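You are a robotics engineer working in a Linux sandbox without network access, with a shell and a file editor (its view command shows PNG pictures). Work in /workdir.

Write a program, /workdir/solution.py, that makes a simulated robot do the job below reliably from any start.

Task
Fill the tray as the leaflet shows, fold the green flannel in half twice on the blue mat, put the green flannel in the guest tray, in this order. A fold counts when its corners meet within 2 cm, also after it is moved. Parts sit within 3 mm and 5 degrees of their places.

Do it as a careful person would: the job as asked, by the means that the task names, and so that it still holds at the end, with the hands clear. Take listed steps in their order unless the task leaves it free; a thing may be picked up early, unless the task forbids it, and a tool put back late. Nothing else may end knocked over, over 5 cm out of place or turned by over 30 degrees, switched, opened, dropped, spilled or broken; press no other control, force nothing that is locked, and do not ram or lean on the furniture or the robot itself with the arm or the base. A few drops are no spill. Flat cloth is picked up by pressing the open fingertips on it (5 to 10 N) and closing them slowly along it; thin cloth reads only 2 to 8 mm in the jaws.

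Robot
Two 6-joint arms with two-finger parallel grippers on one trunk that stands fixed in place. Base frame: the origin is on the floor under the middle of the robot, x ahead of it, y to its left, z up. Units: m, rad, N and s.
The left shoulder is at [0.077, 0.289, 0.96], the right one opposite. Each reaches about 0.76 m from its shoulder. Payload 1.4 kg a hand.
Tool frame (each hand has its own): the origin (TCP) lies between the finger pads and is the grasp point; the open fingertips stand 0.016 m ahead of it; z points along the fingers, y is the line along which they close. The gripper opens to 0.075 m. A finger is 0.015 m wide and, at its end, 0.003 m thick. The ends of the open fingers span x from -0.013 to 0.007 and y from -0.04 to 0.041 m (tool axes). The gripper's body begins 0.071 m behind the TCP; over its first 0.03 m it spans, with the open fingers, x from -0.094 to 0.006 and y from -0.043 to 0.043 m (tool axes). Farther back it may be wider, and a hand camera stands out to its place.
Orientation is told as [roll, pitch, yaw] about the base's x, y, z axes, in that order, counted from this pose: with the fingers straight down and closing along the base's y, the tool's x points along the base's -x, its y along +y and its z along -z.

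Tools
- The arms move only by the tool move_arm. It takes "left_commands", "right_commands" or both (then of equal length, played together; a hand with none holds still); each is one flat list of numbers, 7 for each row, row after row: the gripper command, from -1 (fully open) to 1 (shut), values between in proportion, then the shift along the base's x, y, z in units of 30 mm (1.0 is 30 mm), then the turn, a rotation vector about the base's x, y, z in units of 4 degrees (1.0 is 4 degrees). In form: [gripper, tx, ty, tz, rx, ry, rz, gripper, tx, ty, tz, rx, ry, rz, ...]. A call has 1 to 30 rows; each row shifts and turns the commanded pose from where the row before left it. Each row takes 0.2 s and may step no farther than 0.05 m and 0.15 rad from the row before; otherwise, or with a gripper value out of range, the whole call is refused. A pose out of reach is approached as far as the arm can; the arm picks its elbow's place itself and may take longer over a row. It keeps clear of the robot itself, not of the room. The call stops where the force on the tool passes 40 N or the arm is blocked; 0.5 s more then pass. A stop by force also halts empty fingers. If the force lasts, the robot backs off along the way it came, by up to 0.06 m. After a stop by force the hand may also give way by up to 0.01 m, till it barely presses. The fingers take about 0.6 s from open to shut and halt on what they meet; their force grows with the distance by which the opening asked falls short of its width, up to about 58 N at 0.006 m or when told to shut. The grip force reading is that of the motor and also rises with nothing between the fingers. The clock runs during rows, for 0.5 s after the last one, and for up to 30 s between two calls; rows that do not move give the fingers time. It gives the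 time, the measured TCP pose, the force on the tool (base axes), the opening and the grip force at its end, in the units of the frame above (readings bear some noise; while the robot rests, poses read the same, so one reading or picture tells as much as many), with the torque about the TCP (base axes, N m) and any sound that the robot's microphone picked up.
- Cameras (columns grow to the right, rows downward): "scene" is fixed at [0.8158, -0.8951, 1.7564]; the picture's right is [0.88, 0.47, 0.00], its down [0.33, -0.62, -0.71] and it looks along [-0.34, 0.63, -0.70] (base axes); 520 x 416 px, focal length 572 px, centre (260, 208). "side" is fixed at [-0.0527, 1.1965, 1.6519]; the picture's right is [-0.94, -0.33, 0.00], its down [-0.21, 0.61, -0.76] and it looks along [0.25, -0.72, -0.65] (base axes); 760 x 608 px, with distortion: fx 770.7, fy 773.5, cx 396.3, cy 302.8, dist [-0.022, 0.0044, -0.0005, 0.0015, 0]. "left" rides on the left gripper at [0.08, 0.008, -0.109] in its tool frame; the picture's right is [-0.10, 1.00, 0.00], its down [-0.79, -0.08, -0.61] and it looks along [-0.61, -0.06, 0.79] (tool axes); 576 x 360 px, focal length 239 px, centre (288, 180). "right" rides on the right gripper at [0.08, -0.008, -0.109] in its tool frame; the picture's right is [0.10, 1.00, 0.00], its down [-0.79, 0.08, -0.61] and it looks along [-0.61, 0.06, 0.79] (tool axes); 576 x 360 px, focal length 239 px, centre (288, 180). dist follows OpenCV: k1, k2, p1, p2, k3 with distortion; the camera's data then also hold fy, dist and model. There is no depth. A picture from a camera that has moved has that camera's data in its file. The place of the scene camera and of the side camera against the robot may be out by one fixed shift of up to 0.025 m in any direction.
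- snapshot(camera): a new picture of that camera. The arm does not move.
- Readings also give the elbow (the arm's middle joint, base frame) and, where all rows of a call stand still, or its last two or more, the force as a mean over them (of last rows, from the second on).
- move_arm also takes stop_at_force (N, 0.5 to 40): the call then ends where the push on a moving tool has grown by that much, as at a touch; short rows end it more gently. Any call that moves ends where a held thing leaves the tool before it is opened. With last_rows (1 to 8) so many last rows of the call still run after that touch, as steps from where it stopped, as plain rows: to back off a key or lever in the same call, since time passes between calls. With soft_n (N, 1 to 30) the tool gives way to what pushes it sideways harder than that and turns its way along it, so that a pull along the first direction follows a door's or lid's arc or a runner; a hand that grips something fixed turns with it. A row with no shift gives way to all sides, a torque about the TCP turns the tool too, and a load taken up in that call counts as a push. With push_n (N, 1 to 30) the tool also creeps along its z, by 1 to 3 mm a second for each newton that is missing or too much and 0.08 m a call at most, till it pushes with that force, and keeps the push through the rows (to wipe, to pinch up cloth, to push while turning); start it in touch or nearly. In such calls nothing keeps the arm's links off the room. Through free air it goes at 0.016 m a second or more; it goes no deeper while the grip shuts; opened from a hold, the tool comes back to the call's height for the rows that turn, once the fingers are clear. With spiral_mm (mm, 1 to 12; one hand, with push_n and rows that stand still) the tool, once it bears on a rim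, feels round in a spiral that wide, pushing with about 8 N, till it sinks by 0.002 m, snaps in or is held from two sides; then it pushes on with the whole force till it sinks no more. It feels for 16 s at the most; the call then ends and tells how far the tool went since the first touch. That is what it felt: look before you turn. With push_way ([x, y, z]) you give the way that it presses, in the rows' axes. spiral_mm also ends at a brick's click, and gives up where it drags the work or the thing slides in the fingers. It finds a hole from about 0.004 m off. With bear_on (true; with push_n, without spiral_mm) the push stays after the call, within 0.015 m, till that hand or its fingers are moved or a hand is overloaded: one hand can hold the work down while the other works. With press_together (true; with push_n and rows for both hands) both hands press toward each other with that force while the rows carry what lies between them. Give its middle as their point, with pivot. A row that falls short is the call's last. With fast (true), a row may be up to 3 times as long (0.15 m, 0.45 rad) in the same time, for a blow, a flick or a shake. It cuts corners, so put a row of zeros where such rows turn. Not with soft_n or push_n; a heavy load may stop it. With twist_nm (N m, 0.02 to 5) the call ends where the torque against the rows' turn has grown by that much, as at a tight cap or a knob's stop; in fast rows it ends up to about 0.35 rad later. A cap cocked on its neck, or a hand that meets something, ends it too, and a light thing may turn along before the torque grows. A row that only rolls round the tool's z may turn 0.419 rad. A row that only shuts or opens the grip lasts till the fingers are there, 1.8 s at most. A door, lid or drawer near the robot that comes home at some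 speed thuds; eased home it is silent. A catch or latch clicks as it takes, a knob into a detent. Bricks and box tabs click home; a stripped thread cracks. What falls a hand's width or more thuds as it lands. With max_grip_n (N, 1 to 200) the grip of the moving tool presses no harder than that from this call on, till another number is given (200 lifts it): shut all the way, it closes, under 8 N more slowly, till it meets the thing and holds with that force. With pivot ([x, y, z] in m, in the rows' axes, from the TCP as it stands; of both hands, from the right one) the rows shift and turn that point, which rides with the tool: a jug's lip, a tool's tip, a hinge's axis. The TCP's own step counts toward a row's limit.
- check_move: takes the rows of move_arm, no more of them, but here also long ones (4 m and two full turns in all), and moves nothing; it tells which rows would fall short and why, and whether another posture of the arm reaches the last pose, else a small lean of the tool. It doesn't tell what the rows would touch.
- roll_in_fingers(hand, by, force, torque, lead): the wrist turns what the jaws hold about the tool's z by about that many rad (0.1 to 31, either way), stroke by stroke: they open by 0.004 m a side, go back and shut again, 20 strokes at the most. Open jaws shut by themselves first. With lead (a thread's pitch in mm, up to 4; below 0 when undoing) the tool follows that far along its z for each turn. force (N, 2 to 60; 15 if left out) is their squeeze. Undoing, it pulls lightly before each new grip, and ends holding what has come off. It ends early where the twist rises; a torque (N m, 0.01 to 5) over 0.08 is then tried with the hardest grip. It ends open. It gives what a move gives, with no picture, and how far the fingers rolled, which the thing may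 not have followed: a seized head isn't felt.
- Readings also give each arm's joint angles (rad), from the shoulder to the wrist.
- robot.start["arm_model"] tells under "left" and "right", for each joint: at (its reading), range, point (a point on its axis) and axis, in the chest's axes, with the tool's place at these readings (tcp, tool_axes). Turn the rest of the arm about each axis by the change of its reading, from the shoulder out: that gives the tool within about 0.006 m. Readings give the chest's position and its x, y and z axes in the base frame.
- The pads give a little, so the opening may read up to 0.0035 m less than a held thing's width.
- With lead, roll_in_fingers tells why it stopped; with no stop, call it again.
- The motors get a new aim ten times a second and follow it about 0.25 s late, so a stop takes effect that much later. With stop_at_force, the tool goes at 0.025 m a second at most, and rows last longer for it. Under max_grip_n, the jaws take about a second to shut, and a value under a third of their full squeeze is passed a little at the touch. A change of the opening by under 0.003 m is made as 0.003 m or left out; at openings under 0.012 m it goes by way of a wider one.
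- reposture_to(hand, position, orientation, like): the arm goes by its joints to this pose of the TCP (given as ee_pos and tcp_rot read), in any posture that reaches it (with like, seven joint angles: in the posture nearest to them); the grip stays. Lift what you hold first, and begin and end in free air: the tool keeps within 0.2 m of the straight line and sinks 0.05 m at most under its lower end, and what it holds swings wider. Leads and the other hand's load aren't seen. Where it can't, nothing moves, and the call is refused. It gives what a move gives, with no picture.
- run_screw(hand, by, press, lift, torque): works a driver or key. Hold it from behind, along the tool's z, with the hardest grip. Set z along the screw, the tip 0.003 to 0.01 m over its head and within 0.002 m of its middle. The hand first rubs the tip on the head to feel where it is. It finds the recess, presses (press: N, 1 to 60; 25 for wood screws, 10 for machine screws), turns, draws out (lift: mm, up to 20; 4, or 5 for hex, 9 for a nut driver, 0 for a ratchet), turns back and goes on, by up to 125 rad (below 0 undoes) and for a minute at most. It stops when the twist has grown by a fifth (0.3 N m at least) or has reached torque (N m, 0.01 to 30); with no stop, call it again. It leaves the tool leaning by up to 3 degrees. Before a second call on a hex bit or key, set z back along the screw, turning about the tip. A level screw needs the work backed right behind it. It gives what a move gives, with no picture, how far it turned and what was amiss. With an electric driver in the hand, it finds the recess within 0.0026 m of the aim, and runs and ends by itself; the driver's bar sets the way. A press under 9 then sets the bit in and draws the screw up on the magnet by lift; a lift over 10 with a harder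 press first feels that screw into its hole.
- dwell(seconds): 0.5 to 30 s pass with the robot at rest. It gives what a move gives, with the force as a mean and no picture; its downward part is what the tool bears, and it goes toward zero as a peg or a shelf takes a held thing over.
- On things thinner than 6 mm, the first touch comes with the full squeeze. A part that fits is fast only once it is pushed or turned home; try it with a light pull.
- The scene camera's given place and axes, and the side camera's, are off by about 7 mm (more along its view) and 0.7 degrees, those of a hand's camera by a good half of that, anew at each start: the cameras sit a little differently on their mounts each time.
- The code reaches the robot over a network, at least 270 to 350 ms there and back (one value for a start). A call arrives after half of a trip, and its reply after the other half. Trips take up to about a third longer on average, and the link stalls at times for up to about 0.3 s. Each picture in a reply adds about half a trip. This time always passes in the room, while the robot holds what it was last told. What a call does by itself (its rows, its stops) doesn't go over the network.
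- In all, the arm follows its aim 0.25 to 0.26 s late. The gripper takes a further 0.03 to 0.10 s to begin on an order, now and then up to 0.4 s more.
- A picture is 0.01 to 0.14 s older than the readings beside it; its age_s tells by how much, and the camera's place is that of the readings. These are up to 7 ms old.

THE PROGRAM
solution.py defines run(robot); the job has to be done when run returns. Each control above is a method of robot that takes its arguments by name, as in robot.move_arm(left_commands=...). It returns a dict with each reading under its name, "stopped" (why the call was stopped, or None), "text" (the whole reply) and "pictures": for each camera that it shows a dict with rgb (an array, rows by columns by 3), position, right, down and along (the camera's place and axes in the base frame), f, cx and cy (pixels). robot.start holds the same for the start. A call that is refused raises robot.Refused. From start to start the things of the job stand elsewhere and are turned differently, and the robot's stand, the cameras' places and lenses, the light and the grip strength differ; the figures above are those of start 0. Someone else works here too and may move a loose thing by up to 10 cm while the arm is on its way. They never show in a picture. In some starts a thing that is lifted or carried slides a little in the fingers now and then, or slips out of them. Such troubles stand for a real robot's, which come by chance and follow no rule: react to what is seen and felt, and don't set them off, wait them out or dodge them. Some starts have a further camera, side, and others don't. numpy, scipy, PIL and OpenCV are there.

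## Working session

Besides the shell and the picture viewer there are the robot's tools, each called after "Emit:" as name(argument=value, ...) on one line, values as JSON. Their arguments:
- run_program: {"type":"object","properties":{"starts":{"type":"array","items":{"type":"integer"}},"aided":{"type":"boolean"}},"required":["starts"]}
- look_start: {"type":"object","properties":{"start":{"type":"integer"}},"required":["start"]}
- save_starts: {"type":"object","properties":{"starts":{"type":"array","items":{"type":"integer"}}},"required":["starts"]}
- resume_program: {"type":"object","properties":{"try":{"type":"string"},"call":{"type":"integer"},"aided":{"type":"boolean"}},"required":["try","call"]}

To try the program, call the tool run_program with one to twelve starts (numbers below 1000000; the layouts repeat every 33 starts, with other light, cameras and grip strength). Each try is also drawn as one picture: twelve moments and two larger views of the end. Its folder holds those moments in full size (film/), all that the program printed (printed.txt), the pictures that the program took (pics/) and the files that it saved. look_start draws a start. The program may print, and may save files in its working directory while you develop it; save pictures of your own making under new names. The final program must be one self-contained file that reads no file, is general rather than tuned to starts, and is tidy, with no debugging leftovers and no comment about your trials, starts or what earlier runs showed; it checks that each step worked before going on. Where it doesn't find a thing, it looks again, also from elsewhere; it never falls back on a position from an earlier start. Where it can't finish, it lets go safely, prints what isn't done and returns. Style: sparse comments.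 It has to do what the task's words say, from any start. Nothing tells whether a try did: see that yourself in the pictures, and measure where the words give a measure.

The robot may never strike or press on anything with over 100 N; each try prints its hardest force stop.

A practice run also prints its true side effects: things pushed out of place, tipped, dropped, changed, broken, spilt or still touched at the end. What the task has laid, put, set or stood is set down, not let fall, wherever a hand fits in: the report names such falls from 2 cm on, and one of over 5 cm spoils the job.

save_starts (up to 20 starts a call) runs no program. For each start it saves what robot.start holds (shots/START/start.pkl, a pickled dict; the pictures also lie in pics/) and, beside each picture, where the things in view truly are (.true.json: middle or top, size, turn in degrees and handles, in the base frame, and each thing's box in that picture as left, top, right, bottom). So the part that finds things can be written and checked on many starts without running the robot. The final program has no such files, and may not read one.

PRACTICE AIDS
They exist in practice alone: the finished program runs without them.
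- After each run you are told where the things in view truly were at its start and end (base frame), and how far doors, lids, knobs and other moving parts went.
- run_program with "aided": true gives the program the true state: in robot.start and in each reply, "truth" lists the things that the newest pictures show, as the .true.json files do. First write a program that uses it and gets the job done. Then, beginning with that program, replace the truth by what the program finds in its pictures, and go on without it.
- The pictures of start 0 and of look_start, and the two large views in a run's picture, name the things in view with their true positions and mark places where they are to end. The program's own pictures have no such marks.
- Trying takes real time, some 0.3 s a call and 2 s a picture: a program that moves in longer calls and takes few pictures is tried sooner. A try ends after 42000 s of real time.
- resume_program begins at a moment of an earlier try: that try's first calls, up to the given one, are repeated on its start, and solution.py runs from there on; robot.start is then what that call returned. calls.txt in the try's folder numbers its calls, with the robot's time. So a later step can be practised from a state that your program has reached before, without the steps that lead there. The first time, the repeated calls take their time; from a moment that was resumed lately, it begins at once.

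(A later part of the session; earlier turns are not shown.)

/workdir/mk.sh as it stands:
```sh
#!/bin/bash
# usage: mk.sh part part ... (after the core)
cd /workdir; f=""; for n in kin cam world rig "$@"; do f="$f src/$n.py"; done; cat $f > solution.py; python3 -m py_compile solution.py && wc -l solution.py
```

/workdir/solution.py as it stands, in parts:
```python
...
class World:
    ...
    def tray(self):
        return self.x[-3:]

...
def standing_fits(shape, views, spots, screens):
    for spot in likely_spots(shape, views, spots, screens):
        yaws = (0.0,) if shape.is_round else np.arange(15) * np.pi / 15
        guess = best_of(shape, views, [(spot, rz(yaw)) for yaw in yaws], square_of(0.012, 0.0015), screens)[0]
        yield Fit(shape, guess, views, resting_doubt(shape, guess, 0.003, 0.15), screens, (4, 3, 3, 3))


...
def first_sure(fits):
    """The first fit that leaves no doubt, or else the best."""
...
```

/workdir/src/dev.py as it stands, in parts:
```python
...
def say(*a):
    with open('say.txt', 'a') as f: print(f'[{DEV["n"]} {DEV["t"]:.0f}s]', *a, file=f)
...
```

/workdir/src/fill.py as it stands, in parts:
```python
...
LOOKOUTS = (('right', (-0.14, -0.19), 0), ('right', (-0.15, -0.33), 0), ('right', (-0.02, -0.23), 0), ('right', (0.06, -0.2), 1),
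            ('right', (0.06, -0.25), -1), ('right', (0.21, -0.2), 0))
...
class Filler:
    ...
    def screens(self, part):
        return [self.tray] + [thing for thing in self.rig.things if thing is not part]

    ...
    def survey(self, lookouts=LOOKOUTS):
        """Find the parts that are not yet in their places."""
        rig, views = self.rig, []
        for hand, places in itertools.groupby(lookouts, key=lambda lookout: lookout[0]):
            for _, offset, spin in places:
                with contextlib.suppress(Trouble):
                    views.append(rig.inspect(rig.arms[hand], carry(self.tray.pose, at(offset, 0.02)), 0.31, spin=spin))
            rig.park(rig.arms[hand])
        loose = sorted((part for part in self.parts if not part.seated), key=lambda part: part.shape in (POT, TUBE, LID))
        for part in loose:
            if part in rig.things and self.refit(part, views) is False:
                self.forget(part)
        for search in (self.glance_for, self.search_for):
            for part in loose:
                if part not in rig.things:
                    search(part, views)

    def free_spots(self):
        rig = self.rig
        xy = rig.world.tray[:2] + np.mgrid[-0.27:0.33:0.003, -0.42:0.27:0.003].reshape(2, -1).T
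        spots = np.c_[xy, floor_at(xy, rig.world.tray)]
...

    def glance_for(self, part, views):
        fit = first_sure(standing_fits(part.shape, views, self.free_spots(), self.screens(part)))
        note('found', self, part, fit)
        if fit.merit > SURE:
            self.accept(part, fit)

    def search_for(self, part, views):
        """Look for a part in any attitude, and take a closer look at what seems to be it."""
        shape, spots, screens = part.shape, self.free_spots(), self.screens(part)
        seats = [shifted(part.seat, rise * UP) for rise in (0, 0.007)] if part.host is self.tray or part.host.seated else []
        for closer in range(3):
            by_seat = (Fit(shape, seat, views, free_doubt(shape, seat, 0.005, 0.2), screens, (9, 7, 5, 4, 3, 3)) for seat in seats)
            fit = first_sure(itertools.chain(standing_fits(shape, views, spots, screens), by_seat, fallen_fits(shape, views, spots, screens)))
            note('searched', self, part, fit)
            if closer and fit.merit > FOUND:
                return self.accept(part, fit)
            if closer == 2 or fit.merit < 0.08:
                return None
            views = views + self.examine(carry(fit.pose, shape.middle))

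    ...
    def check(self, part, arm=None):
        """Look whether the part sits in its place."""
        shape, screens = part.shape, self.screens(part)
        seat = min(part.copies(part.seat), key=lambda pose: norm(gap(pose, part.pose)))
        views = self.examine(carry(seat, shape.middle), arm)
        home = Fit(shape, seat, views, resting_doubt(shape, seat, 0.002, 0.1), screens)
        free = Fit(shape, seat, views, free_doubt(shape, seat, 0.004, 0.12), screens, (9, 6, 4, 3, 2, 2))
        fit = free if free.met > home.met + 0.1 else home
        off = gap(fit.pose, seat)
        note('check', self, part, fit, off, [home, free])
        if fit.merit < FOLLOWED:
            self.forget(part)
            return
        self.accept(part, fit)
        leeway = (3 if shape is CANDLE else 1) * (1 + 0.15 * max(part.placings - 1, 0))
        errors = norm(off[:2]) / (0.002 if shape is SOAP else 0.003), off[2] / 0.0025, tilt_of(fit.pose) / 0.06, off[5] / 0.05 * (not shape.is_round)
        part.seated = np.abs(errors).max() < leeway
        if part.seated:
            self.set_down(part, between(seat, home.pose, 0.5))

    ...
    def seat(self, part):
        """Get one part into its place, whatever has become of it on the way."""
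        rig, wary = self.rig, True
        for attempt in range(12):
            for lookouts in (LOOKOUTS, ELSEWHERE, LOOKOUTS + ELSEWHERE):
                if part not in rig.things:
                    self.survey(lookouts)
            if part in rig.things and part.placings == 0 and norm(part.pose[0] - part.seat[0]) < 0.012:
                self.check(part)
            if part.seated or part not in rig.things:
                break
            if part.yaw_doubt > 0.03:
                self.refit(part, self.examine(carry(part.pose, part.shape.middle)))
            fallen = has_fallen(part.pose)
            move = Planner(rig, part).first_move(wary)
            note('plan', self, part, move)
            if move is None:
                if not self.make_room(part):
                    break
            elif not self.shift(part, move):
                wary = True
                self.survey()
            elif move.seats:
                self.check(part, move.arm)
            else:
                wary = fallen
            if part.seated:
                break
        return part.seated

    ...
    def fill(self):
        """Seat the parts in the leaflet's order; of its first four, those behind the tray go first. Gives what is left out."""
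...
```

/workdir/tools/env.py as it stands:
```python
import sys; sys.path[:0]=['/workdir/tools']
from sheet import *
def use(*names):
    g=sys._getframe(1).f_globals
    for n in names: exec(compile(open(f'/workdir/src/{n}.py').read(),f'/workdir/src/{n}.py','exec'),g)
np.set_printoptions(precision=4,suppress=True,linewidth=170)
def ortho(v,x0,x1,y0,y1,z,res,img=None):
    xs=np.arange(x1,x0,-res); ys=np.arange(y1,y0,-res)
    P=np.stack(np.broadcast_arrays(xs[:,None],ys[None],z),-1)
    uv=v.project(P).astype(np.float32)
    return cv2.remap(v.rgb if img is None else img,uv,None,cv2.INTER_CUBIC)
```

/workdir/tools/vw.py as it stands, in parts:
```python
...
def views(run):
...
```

```bash
cd /workdir; grep -h "shut dish" runs/029*/say.txt | awk '{printf "%s ", $NF}'; grep -h "shut soap\|shut lid\|shut pot" runs/028_start5/say.txt; python3 - <<'E'
s=open('/workdir/src/fill.py').read()
s=s.replace("""                    search(part, views)

    def free_spots(self):
        rig = self.rig
        xy = rig.world.tray[:2] + np.mgrid[-0.27:0.33:0.003, -0.42:0.27:0.003].reshape(2, -1).T""","""                    search(part, views, self.free_spots(0.12 if lookouts is LOOKOUTS else 0.27))

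    def free_spots(self, leftmost):
        rig = self.rig
        xy = rig.world.tray[:2] + np.mgrid[-0.27:0.33:0.003, -0.42:leftmost:0.003].reshape(2, -1).T""")
s=s.replace("""    def glance_for(self, part, views):
        fit = first_sure(standing_fits(part.shape, views, self.free_spots(), self.screens(part)))""","""    def glance_for(self, part, views, spots):
        fit = first_sure(standing_fits(part.shape, views, spots, self.screens(part)))""")
s=s.replace("def search_for(self, part, views):","def search_for(self, part, views, spots):").replace("shape, spots, screens = part.shape, self.free_spots(), self.screens(part)","shape, screens = part.shape, self.screens(part)")
s=s.replace("if part.yaw_doubt > 0.03:","if part.yaw_doubt > 0.03 and not part.shape.is_round:")
open('/workdir/src/fill.py','w').write(s)
E
./mk.sh setup parts plan fill z0 q0 q1 dev; python3 -m pyflakes solution.py 2>/dev/null | head
```

```text
0.3 0.4 0.4 0.4 0.4 0.4 0.4 0.4 0.2 0.4 0.4 0.3 0.6 0.4 0.4 0.5 [210 374s] shut pot -1.2
[237 427s] shut pot -1.4
[340 601s] shut soap -0.4
[403 739s] shut lid -0.7
2072 solution.py
```

Emit:
run_program(starts=[31,24,38,20,27,1,5,3], aided=true)

```text
start 31: the program ran to its end; ended at 806 s after 465 calls; force stops 0; side effects: none; picture: runs/030_start31/film.png
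truly, at the start (base frame, m): green mini bottle middle [0.588, -0.173, 0.781], turned -10.0 degrees; orange mini bottle middle [0.545, -0.077, 0.781], turned 97.0 degrees; pink mini bottle middle [0.664, -0.101, 0.781], turned 84.0 degrees; mini toothpaste middle [0.676, 0.07, 0.782], turned 18.0 degrees; teal dish middle [0.339, -0.072, 0.749], turned -15.0 degrees; lilac soap middle [0.489, -0.175, 0.751], turned 145.0 degrees; china pot middle [0.479, -0.091, 0.762], turned -15.0 degrees; red votive candle middle [0.599, -0.119, 0.754], turned -83.0 degrees; bamboo lid middle [0.319, -0.154, 0.753], turned -102.0 degrees; green flannel middle [0.427, 0.426, 0.763], its own corners [[0.511, 0.504, 0.744], [0.443, 0.394, 0.743], [0.493, 0.394, 0.751], [0.313, 0.527, 0.743]], 24% lying open; blue mat top [0.48, 0.525, 0.74], turned 90.0 degrees; guest tray top [0.398, 0.1, 0.748], turned -90.0 degrees; guest tray middle [0.455, 0.1, 0.754], turned -90.0 degrees
truly, at the end (base frame, m): green mini bottle middle [0.593, 0.178, 0.789], turned 35.0 degrees; orange mini bottle middle [0.593, 0.127, 0.789], turned 142.0 degrees; pink mini bottle middle [0.593, 0.074, 0.789], turned 98.0 degrees; mini toothpaste middle [0.676, 0.07, 0.782], turned 18.0 degrees; teal dish middle [0.537, 0.148, 0.769], turned 90.0 degrees; lilac soap middle [0.537, 0.148, 0.776], turned -90.0 degrees; china pot middle [0.535, 0.045, 0.776], turned 0.0 degrees; red votive candle middle [0.534, 0.046, 0.773], turned -67.0 degrees; bamboo lid middle [0.535, 0.046, 0.806], turned -72.0 degrees; green flannel middle [0.427, 0.426, 0.763], its own corners [[0.511, 0.504, 0.744], [0.443, 0.394, 0.743], [0.493, 0.394, 0.751], [0.313, 0.527, 0.743]], 24% lying open; blue mat top [0.48, 0.525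, 0.74], turned 90.0 degrees; guest tray top [0.398, 0.1, 0.748], turned -90.0 degrees

start 24: the program ran to its end; ended at 655 s after 385 calls; force stops 0; side effects: none; picture: runs/030_start24/film.png
truly, at the start (base frame, m): green mini bottle middle [0.317, -0.366, 0.781], turned -18.0 degrees; orange mini bottle middle [0.724, -0.237, 0.781], turned -174.0 degrees; pink mini bottle middle [0.679, -0.355, 0.781], turned 17.0 degrees; mini toothpaste middle [0.648, -0.282, 0.782], turned -80.0 degrees; teal dish middle [0.351, -0.206, 0.749], turned -8.0 degrees; lilac soap middle [0.448, -0.254, 0.751], turned -58.0 degrees; china pot middle [0.476, -0.347, 0.762], turned 55.0 degrees; red votive candle middle [0.548, -0.242, 0.754], turned -113.0 degrees; bamboo lid middle [0.371, -0.286, 0.753], turned 93.0 degrees; green flannel middle [0.51, 0.26, 0.763], its own corners [[0.594, 0.293, 0.755], [0.521, 0.229, 0.743], [0.576, 0.223, 0.759], [0.397, 0.36, 0.743]], 23% lying open; blue mat top [0.53, 0.375, 0.74], turned 90.0 degrees; guest tray top [0.448, -0.05, 0.748], turned -90.0 degrees; guest tray middle [0.505, -0.05, 0.754], turned -90.0 degrees
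truly, at the end (base frame, m): green mini bottle middle [0.643, 0.028, 0.789], turned 57.0 degrees; orange mini bottle middle [0.643, -0.024, 0.789], turned -143.0 degrees; pink mini bottle middle [0.645, -0.075, 0.789], turned 32.0 degrees; mini toothpaste middle [0.643, -0.127, 0.794], turned -88.0 degrees; teal dish middle [0.585, -0.002, 0.769], turned -90.0 degrees; lilac soap middle [0.584, -0.002, 0.776], turned -90.0 degrees; china pot middle [0.586, -0.105, 0.776], turned 71.0 degrees; red votive candle middle [0.584, -0.105, 0.773], turned -100.0 degrees; bamboo lid middle [0.584, -0.106, 0.806], turned 108.0 degrees; green flannel middle [0.51, 0.26, 0.763], its own corners [[0.594, 0.293, 0.755], [0.521, 0.229, 0.743], [0.576, 0.223, 0.759], [0.397, 0.36, 0.743]], 23% lying open; blue mat top [0.53, 0.375, 0.74], turned 90.0 degrees; guest tray top [0.448, -0.05, 0.748], turned -90.0 degrees; folded pink t-shirt middle [0.496, 0.761, 0.79], turned -90.0 degrees; folded cream t-shirt middle [0.499, 0.754, 0.77], turned -89.0 degrees

start 38: the program ran to its end; ended at 1308 s after 656 calls; force stops 0; side effects: none; picture: runs/030_start38/film.png
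truly, at the start (base frame, m): green mini bottle middle [0.535, -0.168, 0.781], turned -31.0 degrees; orange mini bottle middle [0.682, -0.115, 0.781], turned -180.0 degrees; pink mini bottle middle [0.537, -0.244, 0.781], turned 114.0 degrees; mini toothpaste middle [0.612, -0.108, 0.782], turned 159.0 degrees; teal dish middle [0.383, -0.124, 0.749], turned 84.0 degrees; lilac soap middle [0.465, -0.142, 0.751], turned -88.0 degrees; china pot middle [0.461, -0.227, 0.762], turned -163.0 degrees; red votive candle middle [0.656, -0.213, 0.754], turned -156.0 degrees; bamboo lid middle [0.349, -0.223, 0.753], turned 81.0 degrees; green flannel middle [0.526, 0.393, 0.766], its own corners [[0.599, 0.494, 0.743], [0.539, 0.367, 0.743], [0.591, 0.388, 0.763], [0.417, 0.483, 0.743]], 26% lying open; blue mat top [0.53, 0.475, 0.74], turned 90.0 degrees; guest tray top [0.448, 0.05, 0.748], turned -90.0 degrees; guest tray middle [0.505, 0.05, 0.754], turned -90.0 degrees
truly, at the end (base frame, m): green mini bottle middle [0.644, 0.129, 0.789], turned -1.0 degrees; orange mini bottle middle [0.643, 0.076, 0.789], turned 135.0 degrees; pink mini bottle middle [0.644, 0.025, 0.789], turned 144.0 degrees; mini toothpaste middle [0.644, -0.028, 0.794], turned 91.0 degrees; teal dish middle [0.584, 0.099, 0.769], turned 90.0 degrees; lilac soap middle [0.584, 0.099, 0.776], turned -90.0 degrees; china pot middle [0.585, -0.005, 0.776], turned -147.0 degrees; red votive candle middle [0.583, -0.005, 0.773], turned -141.0 degrees; bamboo lid middle [0.586, -0.005, 0.806], turned 111.0 degrees; green flannel middle [0.526, 0.393, 0.766], its own corners [[0.599, 0.494, 0.743], [0.539, 0.367, 0.743], [0.591, 0.388, 0.763], [0.417, 0.483, 0.743]], 26% lying open; blue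 mat top [0.53, 0.475, 0.74], turned 90.0 degrees; guest tray top [0.448, 0.05, 0.748], turned -90.0 degrees; folded pink t-shirt middle [0.495, 0.861, 0.79], turned -90.0 degrees

start 20: the program ran to its end; ended at 683 s after 392 calls; force stops 0; side effects: none; picture: runs/030_start20/film.png
truly, at the start (base frame, m): green mini bottle middle [0.546, -0.232, 0.781], turned -146.0 degrees; orange mini bottle middle [0.448, -0.105, 0.781], turned 1.0 degrees; pink mini bottle middle [0.56, -0.054, 0.781], turned -34.0 degrees; mini toothpaste middle [0.45, -0.179, 0.782], turned 18.0 degrees; teal dish middle [0.219, -0.168, 0.749], turned -12.0 degrees; lilac soap middle [0.314, -0.117, 0.751], turned 69.0 degrees; china pot middle [0.316, -0.225, 0.762], turned -85.0 degrees; red votive candle middle [0.419, -0.247, 0.754], turned -17.0 degrees; bamboo lid middle [0.229, -0.279, 0.753], turned 143.0 degrees; green flannel middle [0.345, 0.362, 0.763], its own corners [[0.454, 0.399, 0.745], [0.342, 0.327, 0.743], [0.39, 0.302, 0.749], [0.285, 0.502, 0.743]], 24% lying open; blue mat top [0.38, 0.475, 0.74], turned 90.0 degrees; guest tray top [0.298, 0.05, 0.748], turned -90.0 degrees; guest tray middle [0.355, 0.05, 0.754], turned -90.0 degrees
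truly, at the end (base frame, m): green mini bottle middle [0.494, 0.128, 0.789], turned -95.0 degrees; orange mini bottle middle [0.493, 0.076, 0.789], turned 31.0 degrees; pink mini bottle middle [0.494, 0.023, 0.789], turned -34.0 degrees; mini toothpaste middle [0.494, -0.029, 0.794], turned 92.0 degrees; teal dish middle [0.435, 0.097, 0.769], turned 90.0 degrees; lilac soap middle [0.434, 0.099, 0.776], turned 90.0 degrees; china pot middle [0.435, -0.005, 0.776], turned -101.0 degrees; red votive candle middle [0.434, -0.007, 0.773], turned -17.0 degrees; bamboo lid middle [0.435, -0.004, 0.806], turned -172.0 degrees; green flannel middle [0.345, 0.362, 0.763], its own corners [[0.454, 0.399, 0.745], [0.342, 0.327, 0.743], [0.39, 0.302, 0.749], [0.285, 0.502, 0.743]], 24% lying open; blue mat top [0.38, 0.475, 0.74], turned 90.0 degrees; guest tray top [0.298, 0.05, 0.748], turned -90.0 degrees; folded pink t-shirt middle [0.345, 0.861, 0.79], turned -90.0 degrees; folded cream t-shirt middle [0.349, 0.854, 0.77], turned -89.0 degrees; folded blue t-shirt middle [0.352, 0.858, 0.75], turned -91.0 degrees

start 27: the program ran to its end; ended at 751 s after 415 calls; force stops 0; side effects: none; picture: runs/030_start27/film.png
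truly, at the start (base frame, m): green mini bottle middle [0.369, -0.141, 0.781], turned -86.0 degrees; orange mini bottle middle [0.456, -0.22, 0.781], turned -81.0 degrees; pink mini bottle middle [0.615, -0.047, 0.781], turned -59.0 degrees; mini toothpaste middle [0.502, -0.093, 0.782], turned 25.0 degrees; teal dish middle [0.268, -0.084, 0.749], turned -86.0 degrees; lilac soap middle [0.364, -0.084, 0.751], turned 11.0 degrees; china pot middle [0.363, -0.213, 0.762], turned -14.0 degrees; red votive candle middle [0.519, -0.161, 0.754], turned 90.0 degrees; bamboo lid middle [0.247, -0.189, 0.753], turned 98.0 degrees; green flannel middle [0.411, 0.392, 0.765], its own corners [[0.489, 0.431, 0.749], [0.426, 0.362, 0.744], [0.474, 0.364, 0.762], [0.29, 0.483, 0.744]], 22% lying open; blue mat top [0.43, 0.525, 0.74], turned 90.0 degrees; guest tray top [0.348, 0.1, 0.748], turned -90.0 degrees; guest tray middle [0.405, 0.1, 0.754], turned -90.0 degrees
truly, at the end (base frame, m): green mini bottle middle [0.545, 0.179, 0.789], turned -41.0 degrees; orange mini bottle middle [0.543, 0.126, 0.789], turned -7.0 degrees; pink mini bottle middle [0.545, 0.075, 0.789], turned -58.0 degrees; mini toothpaste middle [0.545, 0.023, 0.794], turned 89.0 degrees; teal dish middle [0.485, 0.148, 0.769], turned -90.0 degrees; lilac soap middle [0.485, 0.148, 0.776], turned 90.0 degrees; china pot middle [0.485, 0.045, 0.776], turned -15.0 degrees; red votive candle middle [0.484, 0.046, 0.773], turned 91.0 degrees; bamboo lid middle [0.486, 0.045, 0.806], turned 143.0 degrees; green flannel middle [0.411, 0.392, 0.765], its own corners [[0.489, 0.431, 0.749], [0.426, 0.362, 0.744], [0.474, 0.364, 0.762], [0.29, 0.483, 0.744]], 22% lying open; blue mat top [0.43, 0.525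, 0.74], turned 90.0 degrees; guest tray top [0.348, 0.1, 0.748], turned -90.0 degrees; folded pink t-shirt middle [0.396, 0.911, 0.79], turned -90.0 degrees; folded cream t-shirt middle [0.399, 0.904, 0.77], turned -89.0 degrees

start 1: the program ran to its end; ended at 1056 s after 600 calls; force stops 0; side effects: none; picture: runs/030_start1/film.png
truly, at the start (base frame, m): green mini bottle middle [0.536, -0.273, 0.781], turned -89.0 degrees; orange mini bottle middle [0.63, -0.428, 0.781], turned -82.0 degrees; pink mini bottle middle [0.675, -0.314, 0.781], turned 114.0 degrees; mini toothpaste middle [0.674, -0.256, 0.782], turned -103.0 degrees; teal dish middle [0.369, -0.289, 0.749], turned 71.0 degrees; lilac soap middle [0.467, -0.291, 0.751], turned -112.0 degrees; china pot middle [0.523, -0.386, 0.762], turned 83.0 degrees; red votive candle middle [0.706, -0.375, 0.754], turned -124.0 degrees; bamboo lid middle [0.424, -0.379, 0.753], turned 77.0 degrees; green flannel middle [0.526, 0.249, 0.764], its own corners [[0.609, 0.267, 0.748], [0.528, 0.223, 0.743], [0.589, 0.216, 0.75], [0.437, 0.372, 0.743]], 21% lying open; blue mat top [0.53, 0.325, 0.74], turned 90.0 degrees; guest tray top [0.448, -0.1, 0.748], turned -90.0 degrees; guest tray middle [0.505, -0.1, 0.754], turned -90.0 degrees
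truly, at the end (base frame, m): green mini bottle middle [0.645, -0.021, 0.789], turned -58.0 degrees; orange mini bottle middle [0.644, -0.073, 0.789], turned -52.0 degrees; pink mini bottle middle [0.643, -0.125, 0.789], turned 114.0 degrees; mini toothpaste middle [0.645, -0.18, 0.794], turned -87.0 degrees; teal dish middle [0.586, -0.051, 0.769], turned 90.0 degrees; lilac soap middle [0.586, -0.052, 0.776], turned -90.0 degrees; china pot middle [0.585, -0.156, 0.776], turned 114.0 degrees; red votive candle middle [0.585, -0.154, 0.773], turned -106.0 degrees; bamboo lid middle [0.498, -0.334, 0.753], turned 71.0 degrees; green flannel middle [0.526, 0.249, 0.764], its own corners [[0.609, 0.267, 0.748], [0.528, 0.223, 0.743], [0.589, 0.216, 0.75], [0.437, 0.372, 0.743]], 21% lying open; guest tray top [0.448, -0.1, 0.748], turned -90.0 degrees; folded pink t-shirt middle [0.496, 0.711, 0.79], turned -90.0 degrees; folded cream t-shirt middle [0.499, 0.704, 0.77], turned -89.0 degrees; folded blue t-shirt middle [0.503, 0.708, 0.75], turned -91.0 degrees; blue bath cup middle [0.375, 0.865, 0.756], turned 90.0 degrees

start 5: the program ran to its end; ended at 1369 s after 691 calls; force stops 0; side effects: none; picture: runs/030_start5/film.png
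truly, at the start (base frame, m): green mini bottle middle [0.535, -0.169, 0.781], turned -31.0 degrees; orange mini bottle middle [0.682, -0.115, 0.781], turned -180.0 degrees; pink mini bottle middle [0.537, -0.244, 0.781], turned 113.0 degrees; mini toothpaste middle [0.612, -0.108, 0.782], turned 159.0 degrees; teal dish middle [0.383, -0.125, 0.749], turned 84.0 degrees; lilac soap middle [0.465, -0.142, 0.751], turned -88.0 degrees; china pot middle [0.461, -0.227, 0.762], turned -163.0 degrees; red votive candle middle [0.656, -0.214, 0.754], turned -156.0 degrees; bamboo lid middle [0.348, -0.223, 0.753], turned 81.0 degrees; green flannel middle [0.527, 0.393, 0.766], its own corners [[0.6, 0.493, 0.743], [0.539, 0.367, 0.743], [0.591, 0.388, 0.763], [0.418, 0.483, 0.743]], 26% lying open; blue mat top [0.53, 0.475, 0.74], turned 90.0 degrees; guest tray top [0.448, 0.05, 0.748], turned -90.0 degrees; guest tray middle [0.505, 0.05, 0.754], turned -90.0 degrees
truly, at the end (base frame, m): green mini bottle middle [0.643, 0.129, 0.789], turned -1.0 degrees; orange mini bottle middle [0.643, 0.076, 0.789], turned 133.0 degrees; pink mini bottle middle [0.644, 0.023, 0.789], turned 144.0 degrees; mini toothpaste middle [0.644, -0.027, 0.794], turned 84.0 degrees; teal dish middle [0.585, 0.099, 0.769], turned 91.0 degrees; lilac soap middle [0.588, 0.097, 0.776], turned -89.0 degrees; china pot middle [0.586, -0.005, 0.776], turned -148.0 degrees; red votive candle middle [0.587, -0.005, 0.773], turned -137.0 degrees; bamboo lid middle [0.586, -0.005, 0.806], turned 111.0 degrees; green flannel middle [0.527, 0.393, 0.766], its own corners [[0.6, 0.493, 0.743], [0.539, 0.367, 0.743], [0.591, 0.388, 0.763], [0.418, 0.483, 0.743]], 26% lying open; blue mat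 top [0.53, 0.475, 0.74], turned 90.0 degrees; guest tray top [0.448, 0.05, 0.748], turned -90.0 degrees; folded pink t-shirt middle [0.496, 0.861, 0.79], turned -90.0 degrees

start 3: the program ran to its end; ended at 1146 s after 637 calls; force stops 0; side effects: none; picture: runs/030_start3/film.png
truly, at the start (base frame, m): green mini bottle middle [0.484, -0.226, 0.781], turned -106.0 degrees; orange mini bottle middle [0.643, -0.179, 0.781], turned -116.0 degrees; pink mini bottle middle [0.521, -0.284, 0.781], turned 127.0 degrees; mini toothpaste middle [0.503, -0.145, 0.782], turned 132.0 degrees; teal dish middle [0.284, -0.184, 0.749], turned 84.0 degrees; lilac soap middle [0.408, -0.198, 0.751], turned 70.0 degrees; china pot middle [0.403, -0.285, 0.762], turned 55.0 degrees; red votive candle middle [0.594, -0.28, 0.754], turned -142.0 degrees; bamboo lid middle [0.311, -0.315, 0.753], turned 77.0 degrees; green flannel middle [0.446, 0.345, 0.764], its own corners [[0.556, 0.386, 0.745], [0.446, 0.31, 0.744], [0.504, 0.294, 0.744], [0.371, 0.486, 0.749]], 23% lying open; blue mat top [0.48, 0.425, 0.74], turned 90.0 degrees; guest tray top [0.398, 0.0, 0.748], turned -90.0 degrees; guest tray middle [0.455, 0.0, 0.754], turned -90.0 degrees
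truly, at the end (base frame, m): green mini bottle middle [0.593, 0.078, 0.789], turned -91.0 degrees; orange mini bottle middle [0.594, 0.027, 0.789], turned -101.0 degrees; pink mini bottle middle [0.593, -0.026, 0.789], turned 144.0 degrees; mini toothpaste middle [0.594, -0.079, 0.794], turned 89.0 degrees; teal dish middle [0.535, 0.049, 0.769], turned 90.0 degrees; lilac soap middle [0.538, 0.048, 0.776], turned 90.0 degrees; china pot middle [0.535, -0.055, 0.776], turned 73.0 degrees; red votive candle middle [0.537, -0.054, 0.773], turned -122.0 degrees; bamboo lid middle [0.352, -0.27, 0.753], turned 75.0 degrees; green flannel middle [0.446, 0.345, 0.764], its own corners [[0.556, 0.386, 0.745], [0.446, 0.31, 0.744], [0.504, 0.294, 0.744], [0.371, 0.486, 0.749]], 23% lying open; blue mat top [0.48, 0.425, 0.74], turned 90.0 degrees; guest tray top [0.398, 0.0, 0.748], turned -90.0 degrees; folded pink t-shirt middle [0.446, 0.811, 0.79], turned -90.0 degrees; folded cream t-shirt middle [0.449, 0.804, 0.77], turned -89.0 degrees; folded blue t-shirt middle [0.453, 0.808, 0.75], turned -91.0 degrees
```

```bash
cd /workdir; cat > tools/fl.sh <<'E'
#!/bin/bash
# fl.sh RUN_startN [regex]: the main lines of a fill log
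grep -h "plan\|check\|trouble\|STOP\|searched\|left out\|Error\|Trouble\|cpu\|line [0-9]" /workdir/runs/$1/say.txt | grep "${2:-.}" | sed -E -e 's/^\[([0-9]+) [^]]*\]/\1/' -e 's/ \[([0-9.]+) \([^)]*\); ([0-9.]+) \([^)]*\)\]$/ [\1 \2]/' | cut -c1-160
E
chmod +x tools/fl.sh; for s in 31 1 3; do echo == $s; tools/fl.sh 030_start$s "lid\|tooth\|trouble\|STOP\|cpu\|line\|soap"; done
```

```text
== 31
46 plan toothpaste None
350 plan soap right grip0 lean0.4 merit0.90 stop
390 plan soap left grip0 lean0.3 merit0.89 seat
429 check soap m0.83 c0.98 s1.7 err(0,0,-0)0 at(82,48,25) (0.5,0.3,-0.0|-0.0,0.0,0.3) [0.83 0.84]
429 plan lid left grip0 lean0.4 merit0.97 seat
464 check lid m0.76 c0.99 s1.8 err(0,-0,1) at(80,-54,53) (0.2,1.6,-0.1|0.0,-0.0,0.0) [0.76 0.76]
464 left out ['toothpaste']
465 cpu 46.544510255999995
== 1
163 plan toothpaste right grip0 lean0.7 merit0.85 seat
203 check toothpaste m0.61 c0.98 s1.5 err(0,2,-0)-5 at(140,-80,12) (1.2,-0.4,-0.1|-0.0,0.0,-1.6) [0.61 0.66]
320 plan soap right grip0 lean0.5 merit0.90 seat
359 check soap m0.84 c0.98 s1.5 err(-0,1,0)1 at(81,48,25) (-0.4,0.3,0.3|0.0,-0.0,0.8) [0.84 0.90]
359 plan lid right grip0 lean0.4 merit0.97 seat
364 trouble lid the lid has been moved
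379 plan lid right grip0 lean0.4 merit0.97 seat
384 trouble lid the lid has been moved
399 plan lid right grip0 lean0.4 merit0.97 seat
404 trouble lid the lid has been moved
419 plan lid right grip0 lean0.4 merit0.97 seat
424 trouble lid the lid has been moved
439 plan lid right grip0 lean0.4 merit0.97 seat
444 trouble lid the lid has been moved
459 plan lid right grip0 lean0.4 merit0.97 seat
464 trouble lid the lid has been moved
479 plan lid right grip0 lean0.4 merit0.97 seat
484 trouble lid the lid has been moved
499 plan lid right grip0 lean0.4 merit0.97 seat
504 trouble lid the lid has been moved
519 plan lid right grip0 lean0.4 merit0.97 seat
524 trouble lid the lid has been moved
539 plan lid right grip0 lean0.4 merit0.97 seat
544 trouble lid the lid has been moved
559 plan lid right grip0 lean0.4 merit0.97 seat
564 trouble lid the lid has been moved
579 plan lid right grip0 lean0.4 merit0.97 seat
584 trouble lid the lid has been moved
599 left out ['lid']
600 cpu 65.084575277
== 3
164 plan toothpaste right grip0 lean0.6 merit0.87 seat
203 check toothpaste m0.70 c0.98 s1.5 err(0,0,0)-1 at(139,-79,12) (0.3,-0.9,0.1|0.0,0.0,-1.6) [0.70 0.71]
317 plan soap right grip0 lean0.6 merit0.85 seat
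357 check soap m0.71 c0.98 s1.4 err(-0,-0,2)-1 at(78,50,25) (-3.9,0.8,1.9|-1.0,0.5,-0.6) [0.39 0.71]
357 plan soap left grip2 lean0.4 merit0.53 seat
396 check soap m0.82 c0.98 s1.5 err(1,0,-0)0 at(83,48,25) (2.0,-0.5,0.0|-0.0,0.0,0.0) [0.82 0.88]
396 plan lid right grip0 lean0.4 merit0.92 seat
401 trouble lid the lid has been moved
416 plan lid right grip0 lean0.4 merit0.92 seat
421 trouble lid the lid has been moved
436 plan lid right grip0 lean0.4 merit0.92 seat
441 trouble lid the lid has been moved
456 plan lid right grip0 lean0.4 merit0.92 seat
461 trouble lid the lid has been moved
476 plan lid right grip0 lean0.4 merit0.92 seat
481 trouble lid the lid has been moved
496 plan lid right grip0 lean0.4 merit0.92 seat
501 trouble lid the lid has been moved
516 plan lid right grip0 lean0.4 merit0.92 seat
521 trouble lid the lid has been moved
536 plan lid right grip0 lean0.4 merit0.92 seat
541 trouble lid the lid has been moved
556 plan lid right grip0 lean0.4 merit0.92 seat
561 trouble lid the lid has been moved
576 plan lid right grip0 lean0.4 merit0.92 seat
581 trouble lid the lid has been moved
596 plan lid right grip0 lean0.4 merit0.92 seat
601 trouble lid the lid has been moved
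616 plan lid right grip0 lean0.4 merit0.92 seat
621 trouble lid the lid has been moved
636 left out ['lid']
637 cpu 74.72019373100001
```

```bash
cd /workdir; for s in 5 38; do echo == $s; tools/fl.sh 030_start$s "tooth\|trouble\|STOP\|cpu\|line\|soap\|dish\|searched"; done
```

```text
== 5
162 plan toothpaste right grip0 lean0.9 merit0.74 seat
197 check toothpaste m0.67 c0.98 s1.6 err(-0,0,0)5 at(139,-77,12) (-0.4,1.8,0.2|-0.0,0.0,-1.5) [0.67 0.75]
232 plan dish left grip2 lean0.4 merit0.61 seat
298 check dish m0.72 c0.97 s1.5 err(-0,-0,0)-1 at(82,49,20) (0.3,1.1,-0.1|0.0,0.0,0.3) [0.72 0.72]
353 searched candle m0.90 c0.49 s0.5 err(0,0,1) tilt0/3
358 searched candle m0.82 c0.57 s1.0 err(-1,0,1) tilt0/2
363 trouble candle the candle has been moved
383 trouble candle the candle has been moved
403 trouble candle the candle has been moved
423 trouble candle the candle has been moved
443 trouble candle the candle has been moved
463 trouble candle the candle has been moved
483 trouble candle the candle has been moved
503 trouble candle the candle has been moved
523 trouble candle the candle has been moved
543 trouble candle the candle has been moved
563 trouble candle the candle has been moved
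578 plan soap left grip0 lean0.8 merit0.78 seat
614 check soap m0.79 c0.98 s1.5 err(1,-0,1)-0 tilt0/2 at(77,50,25) (-3.4,1.4,1.1|-1.1,-1.3,-0.4) [0.54 0.79]
614 plan soap left grip2 lean0.5 merit0.50 seat
657 check soap m0.73 c0.98 s1.5 err(0,0,0)-1 at(83,47,25) (1.4,-1.0,0.2|0.0,-0.0,0.0) [0.73 0.76]
691 cpu 104.13406432000001
== 38
150 plan toothpaste right grip0 lean0.9 merit0.74 seat
186 check toothpaste m0.73 c0.97 s1.6 err(-1,0,1)0 at(138,-77,12) (-1.9,1.7,0.9|-0.1,0.1,-4.4) [0.63 0.73]
191 plan toothpaste right grip0 lean0.9 merit0.69 seat
230 check toothpaste m0.69 c0.97 s1.6 err(-0,-0,0)-1 at(139,-78,12) (0.3,1.7,0.2|-0.0,-0.0,0.1) [0.69 0.73]
268 plan dish left grip2 lean0.4 merit0.61 seat
305 check dish m0.80 c0.97 s1.5 err(0,0,0)-0 at(79,49,20) (-1.9,1.2,-0.2|0.0,-0.0,-0.3) [0.80 0.80]
354 searched candle m0.94 c0.53 s0.5 err(1,1,-0) tilt0/2
359 searched candle m0.88 c0.64 s1.0 err(1,-0,0) tilt0/3
364 trouble candle the candle has been moved
384 trouble candle the candle has been moved
404 trouble candle the candle has been moved
424 trouble candle the candle has been moved
444 trouble candle the candle has been moved
464 trouble candle the candle has been moved
484 trouble candle the candle has been moved
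504 trouble candle the candle has been moved
524 trouble candle the candle has been moved
544 trouble candle the candle has been moved
564 trouble candle the candle has been moved
579 plan soap left grip0 lean0.8 merit0.78 seat
618 check soap m0.80 c0.98 s1.5 err(0,-0,0)-0 at(79,49,25) (-1.2,1.0,0.3|-0.0,-0.0,-0.3) [0.80 0.90]
656 cpu 89.811875321
```

```bash
cd /workdir; awk -F'[][ ]' '$2>=359 && $2<=385' runs/030_start1/say.txt | cut -c1-140; echo; awk -F'[][ ]' '$2>=325 && $2<=365' runs/030_start5/say.txt | cut -c1-150; echo;  awk -F'[][ ]' '$2>=590 && $2<=614' runs/030_start5/say.txt | cut -c1-190; grep "toothpaste" runs/030_start5/say.txt | grep "err(" | sed -E 's/^\[([0-9]+)[^]]*\] (\w)\w* toothpaste.*err\([^)]*\)(-?[0-9]+).*/\1\2:\3/' | tr '\n' ' '
```

```text
[359 597s] check soap m0.84 c0.98 s1.5 err(-0,1,0)1 at(81,48,25) (-0.4,0.3,0.3|0.0,-0.0,0.8) [0.84 (-0.3,0.1,0.3|0.0,-0.0,0.8); 0.90 (-0.5,0
[359 597s] next lid
[359 597s] plan lid right grip0 lean0.4 merit0.97 seat
[361 601s] refit lid m0.89 c0.99 s1.0 err(1,-0,0)
[364 605s] refit lid m0.00 c0.60 s1.0 err(-73,-45,0)
[364 605s] trouble lid the lid has been moved
[379 635s] refit lid m0.02 c0.47 s3.9 err(-73,-46,0)
[379 635s] plan lid right grip0 lean0.4 merit0.97 seat
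[381 638s] refit lid m0.00 c0.68 s1.0 err(-74,-45,0)
[384 643s] refit lid m0.00 c0.65 s1.0 err(-74,-45,0)
[384 643s] trouble lid the lid has been moved

[325 577s] over candle 42.0 (1.0,1.1,3.6|0.3,-0.3,0.3)
[326 578s] over candle 42.0 (-0.4,-0.2,2.1|0.2,-0.1,0.1)
[327 580s] in candle 37.0 (2.5,1.2,5.0|0.3,-0.3,0.2) -7.1
[328 581s] in candle 31.8 (-0.3,-0.6,-4.0|-0.1,0.1,-0.0) -3.2
[329 583s] in candle 31.8 (-0.8,-0.3,-3.8|-0.1,0.2,-0.0) 0.5
[330 584s] in candle 31.8 (-1.0,-0.6,-0.8|-0.1,0.2,-0.0) 0.4
[331 586s] in candle 31.8 (-1.0,-0.1,-0.8|-0.1,0.2,-0.0) 0.9
[332 588s] over candle 31.8 (0.4,-0.4,0.7|0.1,-0.0,-0.1)
[332 588s] letting go candle (-0.2,0.5,31.1|-0.1,0.0,0.1)
[340 606s] check candle m0.91 c0.16 s0.5 err(1,0,1) tilt0/2 at(82,-55,20) (1.5,1.4,1.2|1.8,0.4,0.0) [0.33 (1.3,-0.2,0.1|-0.0,-0.0,-0.1); 0.91 (2.1,1.3
[353 633s] refit soap m0.93 c0.99 s3.2 err(1,0,-0)0
[353 633s] refit lid m0.73 c0.90 s2.0 err(-0,-0,0)
[353 633s] found candle m0.19 c0.73 s1.3 err(1,14,8)
[353 633s] searched candle m0.90 c0.49 s0.5 err(0,0,1) tilt0/3
[358 662s] searched candle m0.82 c0.57 s1.0 err(-1,0,1) tilt0/2
[358 662s] plan candle left grip0 lean0.6 merit0.88 seat
[360 680s] refit candle m0.97 c0.86 s0.3 err(-2,2,1) tilt0/2
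[360 680s] refit soap m0.98 c0.86 s0.2 err(-0,2,-0)0
[363 685s] trouble candle the candle has been moved

[590 1193s] gripped soap m0.47 c0.73 s0.8 err(1,-0,-1)0
[592 1195s] held soap m0.39 c0.81 s0.8 err(1,-0,-1)0 tilt1/3 [0.29 (-0.0,0.0,-0.0|0.0,0.1,-0.0); 0.39 (-0.5,0.0,0.1|-0.0,1.9,0.0); 0.41 (-0.1,0.0,0.0|-0.0,1.7,0.0)]
[594 1201s] held soap m0.67 c0.94 s0.8 err(1,-1,0)-1 tilt1/0 [0.67 (0.0,0.0,0.0|-0.0,-0.1,0.0); 0.69 (0.1,0.0,0.0|-0.0,-0.5,-0.0); 0.70 (0.8,0.1,-0.1|-0.0,-0.8,-0.0)]
[598 1206s] held soap m0.78 c0.93 s0.8 err(1,0,-0)-0 tilt1/2 [0.65 (0.0,0.0,-0.1|0.0,-0.1,-0.0); 0.78 (0.5,0.0,-0.1|-0.0,-1.9,-0.0); 0.79 (1.1,0.0,-0.3|-0.0,-2.0,-0.0)]
[599 1209s] over soap 21.0 (-2.8,1.9,-2.9|0.2,1.0,-0.3)
[600 1210s] over soap 18.0 (-0.0,0.6,-0.5|-0.1,0.2,-0.2)
[601 1212s] over soap 16.0 (0.5,0.3,-0.1|0.1,-0.3,0.3)
[602 1213s] in soap 9.1 (0.2,0.3,-1.7|0.1,-0.2,0.1) 0.3
[603 1215s] in soap 9.1 (0.8,-0.4,0.4|0.1,-0.3,0.1) -0.4
[604 1216s] over soap 9.1 (-0.8,-1.0,-0.1|-0.1,0.3,-0.2)
[605 1218s] over soap 9.1 (0.3,-0.7,1.2|0.1,0.2,-0.0)
[606 1219s] over soap 9.1 (-0.2,0.0,-0.3|0.0,-0.1,0.1)
[606 1219s] letting go soap (0.1,-0.1,9.4|-0.0,0.1,-0.0)
[614 1237s] check soap m0.79 c0.98 s1.5 err(1,-0,1)-0 tilt0/2 at(77,50,25) (-3.4,1.4,1.1|-1.1,-1.3,-0.4) [0.54 (-2.1,1.2,0.0|-0.0,-0.0,2.7); 0.79 (-3.2,1.0,1.1|-1.1,-1.3,-0.4)]
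[614 1237s] plan soap left grip2 lean0.5 merit0.50 seat
41f:5 43r:5 124r:5 164r:4 167r:4 170r:4 175g:5 177h:5 179h:5 183h:5 197c:5 
```

```bash
cd /workdir; awk -F'[][ ]' '$2>=614 && $2<=657' runs/030_start5/say.txt | grep -v "lid" | cut -c1-120; awk -F'[][ ]' '$2>=330 && $2<=396' runs/030_start3/say.txt | grep -v "lid\|close in" | cut -c1-120; cd tools; python3 p4.py candle 030:5:337 030:5:339 2>&1 | tail -3;  python3 - <<'E'
from vw import *
print([v.n for v in views('030_start5') if 330<v.n<342 or 590<v.n<660])
E
```

```text
[614 1237s] check soap m0.79 c0.98 s1.5 err(1,-0,1)-0 tilt0/2 at(77,50,25) (-3.4,1.4,1.1|-1.1,-1.3,-0.4) [0.54 (-2.1,1.2
[614 1237s] plan soap left grip2 lean0.5 merit0.50 seat
[616 1242s] refit candle m0.96 c0.33 s0.2 err(-0,1,1) tilt0/2
[616 1242s] refit soap m0.90 c0.96 s0.6 err(-1,0,1)-0 tilt0/2
[619 1246s] refit soap m0.82 c0.93 s0.6 err(-0,-0,1)-0 tilt0/2
[622 1250s] refit soap m0.80 c0.92 s0.6 err(-0,0,1)-0 tilt0/2
[623 1253s] close in soap (2.5,1.0,1.5|-0.2,-0.3,0.2)
[624 1254s] close in soap (-1.4,1.5,1.4|0.0,0.2,-0.1)
[625 1256s] close in soap (-1.1,1.1,1.9|0.1,0.1,-0.0)
[626 1257s] close in soap (-0.6,0.4,1.0|-0.0,0.0,-0.1)
[628 1261s] shut soap -0.7
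[629 1261s] gripped soap m0.70 c0.90 s0.4 err(-1,-0,1)-1 tilt0/2
[631 1264s] held soap m0.68 c0.96 s0.8 err(-1,-1,1)-1 tilt1/2 [0.43 (0.0,0.1,0.1|0.0,0.0,-0.0); 0.48 (-0.8,0.0,0.2|-0.0,
[633 1266s] held soap m0.67 c0.96 s0.8 err(-2,-1,1)-1 tilt1/0 [0.67 (-0.0,0.1,-0.2|0.0,-0.0,-0.0); 0.69 (0.1,0.1,-0.2|0.
[637 1271s] held soap m0.76 c0.96 s0.8 err(-1,-1,1)0 tilt2/0 [0.76 (0.0,0.1,0.1|0.0,0.0,-0.0); 0.77 (-0.0,0.2,0.1|0.1,0.
[638 1274s] over soap 21.0 (0.1,0.6,-0.5|-0.1,0.0,-0.1)
[639 1275s] over soap 18.0 (1.7,-0.7,1.3|-0.2,-0.2,-0.1)
[640 1277s] over soap 16.0 (0.7,1.1,-1.5|-0.0,0.1,0.3)
[641 1278s] over soap 15.0 (-0.6,1.0,-0.7|0.1,0.3,0.1)
[642 1280s] over soap 15.0 (-1.5,1.1,0.0|0.1,0.2,0.1)
[643 1281s] over soap 15.0 (1.0,-0.2,3.2|-0.0,-0.2,0.1)
[644 1283s] in soap 10.0 (1.7,-0.7,-0.9|-0.1,-0.3,0.0) -3.4
[645 1284s] in soap 4.0 (-0.6,0.1,-0.9|-0.0,-0.1,0.0) -2.5
[646 1286s] in soap 1.5 (-0.8,0.7,-2.4|0.1,0.0,-0.2) -0.8
[647 1287s] in soap 1.5 (-0.8,0.9,-0.4|0.2,0.3,-0.0) -1.0
[648 1289s] over soap 1.5 (-1.0,0.8,-0.3|0.2,0.5,-0.1)
[649 1290s] over soap 1.5 (-0.2,0.2,-0.1|0.0,0.2,-0.1)
[649 1290s] letting go soap (0.2,-0.1,1.6|-0.0,-0.2,0.1)
[657 1308s] check soap m0.73 c0.98 s1.5 err(0,0,0)-1 at(83,47,25) (1.4,-1.0,0.2|0.0,-0.0,0.0) [0.73 (0.8,-0.1,0.2|0.0,-0
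[330 566s] gripped soap m0.49 c0.96 s0.8 err(2,-4,0)1
[332 568s] held soap m0.79 c0.96 s0.8 err(4,-3,-1)1 tilt1/1 [0.44 (-0.0,0.0,-0.3|0.0,0.0,-0.0); 0.56 (-0.9,0.3,-0.1|1.1,
[334 573s] held soap m0.68 c0.96 s0.8 err(4,-1,-2)-0 tilt1/1 [0.53 (0.0,0.1,-0.1|0.0,-0.1,-0.0); 0.68 (0.5,0.1,-0.2|0.0,
[338 578s] held soap m0.64 c0.96 s0.8 err(5,-1,-2)-0 tilt3/0 [0.64 (-0.0,-0.1,-0.1|0.0,-0.0,-0.0); 0.66 (0.2,-0.0,-0.1|0
[339 580s] over soap 21.0 (-0.1,0.4,4.4|0.2,-0.3,0.3)
[340 582s] over soap 18.0 (0.9,1.0,4.3|0.3,-0.4,-0.0)
[341 583s] over soap 16.0 (1.3,0.6,1.3|-0.0,-0.2,-0.0)
[342 585s] over soap 15.0 (-0.4,-0.3,-3.8|-0.2,0.1,-0.1)
[343 586s] over soap 15.0 (-1.4,-0.6,-2.9|-0.3,0.3,-0.0)
[344 587s] over soap 15.0 (-0.2,-0.6,-1.5|-0.2,0.1,-0.1)
[345 589s] in soap 10.0 (0.7,-0.2,0.0|-0.2,0.2,-0.1) -1.2
[346 590s] in soap 6.2 (0.5,-0.3,-3.7|0.0,-0.0,-0.0) 1.8
[347 592s] in soap 6.2 (-1.0,-0.9,-2.9|-0.2,0.2,-0.1) 4.0
[348 593s] in soap 6.2 (0.1,-0.2,1.8|-0.1,0.1,0.0) 1.7
[349 594s] over soap 6.2 (0.3,-0.2,1.6|0.0,-0.0,-0.0)
[349 594s] letting go soap (-0.4,0.2,4.5|-0.0,0.0,0.0)
[357 614s] check soap m0.71 c0.98 s1.4 err(-0,-0,2)-1 at(78,50,25) (-3.9,0.8,1.9|-1.0,0.5,-0.6) [0.39 (-1.9,0.1,0.1|0.0,
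[357 614s] plan soap left grip2 lean0.4 merit0.53 seat
[359 618s] refit soap m0.95 c0.96 s0.7 err(-2,-0,2)-1
[362 623s] refit soap m0.80 c0.96 s0.6 err(-3,1,2)-1
[365 626s] refit soap m0.57 c0.96 s0.6 err(-2,1,2)-1
[369 633s] shut soap -0.8
[370 633s] gripped soap m0.63 c0.96 s0.5 err(-2,-0,2)0
[372 635s] held soap m0.84 c0.96 s0.8 err(-2,-0,3)-0 tilt1/3 [0.72 (-0.1,0.0,-0.2|0.1,0.1,-0.1); 0.84 (-0.9,0.1,-0.0|0.2
[374 637s] held soap m0.79 c0.96 s0.8 err(-2,-0,2)-0 tilt2/1 [0.79 (0.0,0.1,0.0|0.1,-0.0,-0.1); 0.80 (0.3,0.1,-0.0|0.2,-
[378 642s] held soap m0.80 c0.95 s0.8 err(-2,-0,2)-0 tilt3/0 [0.80 (0.0,0.1,0.0|0.1,0.0,-0.1); 0.82 (-0.3,0.1,0.1|0.1,0.
[379 644s] over soap 21.0 (-0.5,-0.2,-2.8|0.1,0.1,0.1)
[380 646s] over soap 18.0 (-0.9,0.4,-2.0|0.2,0.3,0.1)
[381 647s] over soap 16.0 (-0.8,0.7,-0.9|0.1,0.2,0.1)
[382 648s] over soap 15.0 (0.5,0.0,0.8|0.0,-0.0,0.1)
[383 650s] in soap 10.0 (0.5,0.2,-1.9|-0.0,-0.1,0.1) 1.9
[384 651s] in soap 4.0 (-0.2,-0.5,1.0|-0.0,-0.2,0.0) 1.0
[385 653s] in soap 0.0 (0.5,-0.1,-1.8|-0.1,-0.2,0.0) 2.2
[386 654s] in soap 0.0 (0.2,-0.0,-1.8|-0.1,-0.2,0.0) 3.6
[387 656s] in soap 0.0 (0.4,0.8,-1.9|0.0,-0.1,-0.1) 5.1
[388 657s] in soap 0.0 (-0.0,0.1,-1.6|-0.0,-0.0,0.0) 6.4
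[388 657s] letting go soap (0.1,-0.2,1.6|0.0,0.0,-0.0)
[396 674s] check soap m0.82 c0.98 s1.5 err(1,0,-0)0 at(83,48,25) (2.0,-0.5,0.0|-0.0,0.0,0.0) [0.82 (2.3,-0.5,0.0|-0.0,0.
    fit=Fit(sh,P,[v],standing_doubt(sh,.002,.3),[])
                     ^^^^^^^^^^^^^^
NameError: name 'standing_doubt' is not defined. Did you mean: 'resting_doubt'?
[337, 339, 592, 594, 598, 611, 613, 616, 619, 622, 629, 631, 633, 637, 654, 656, 659]
```

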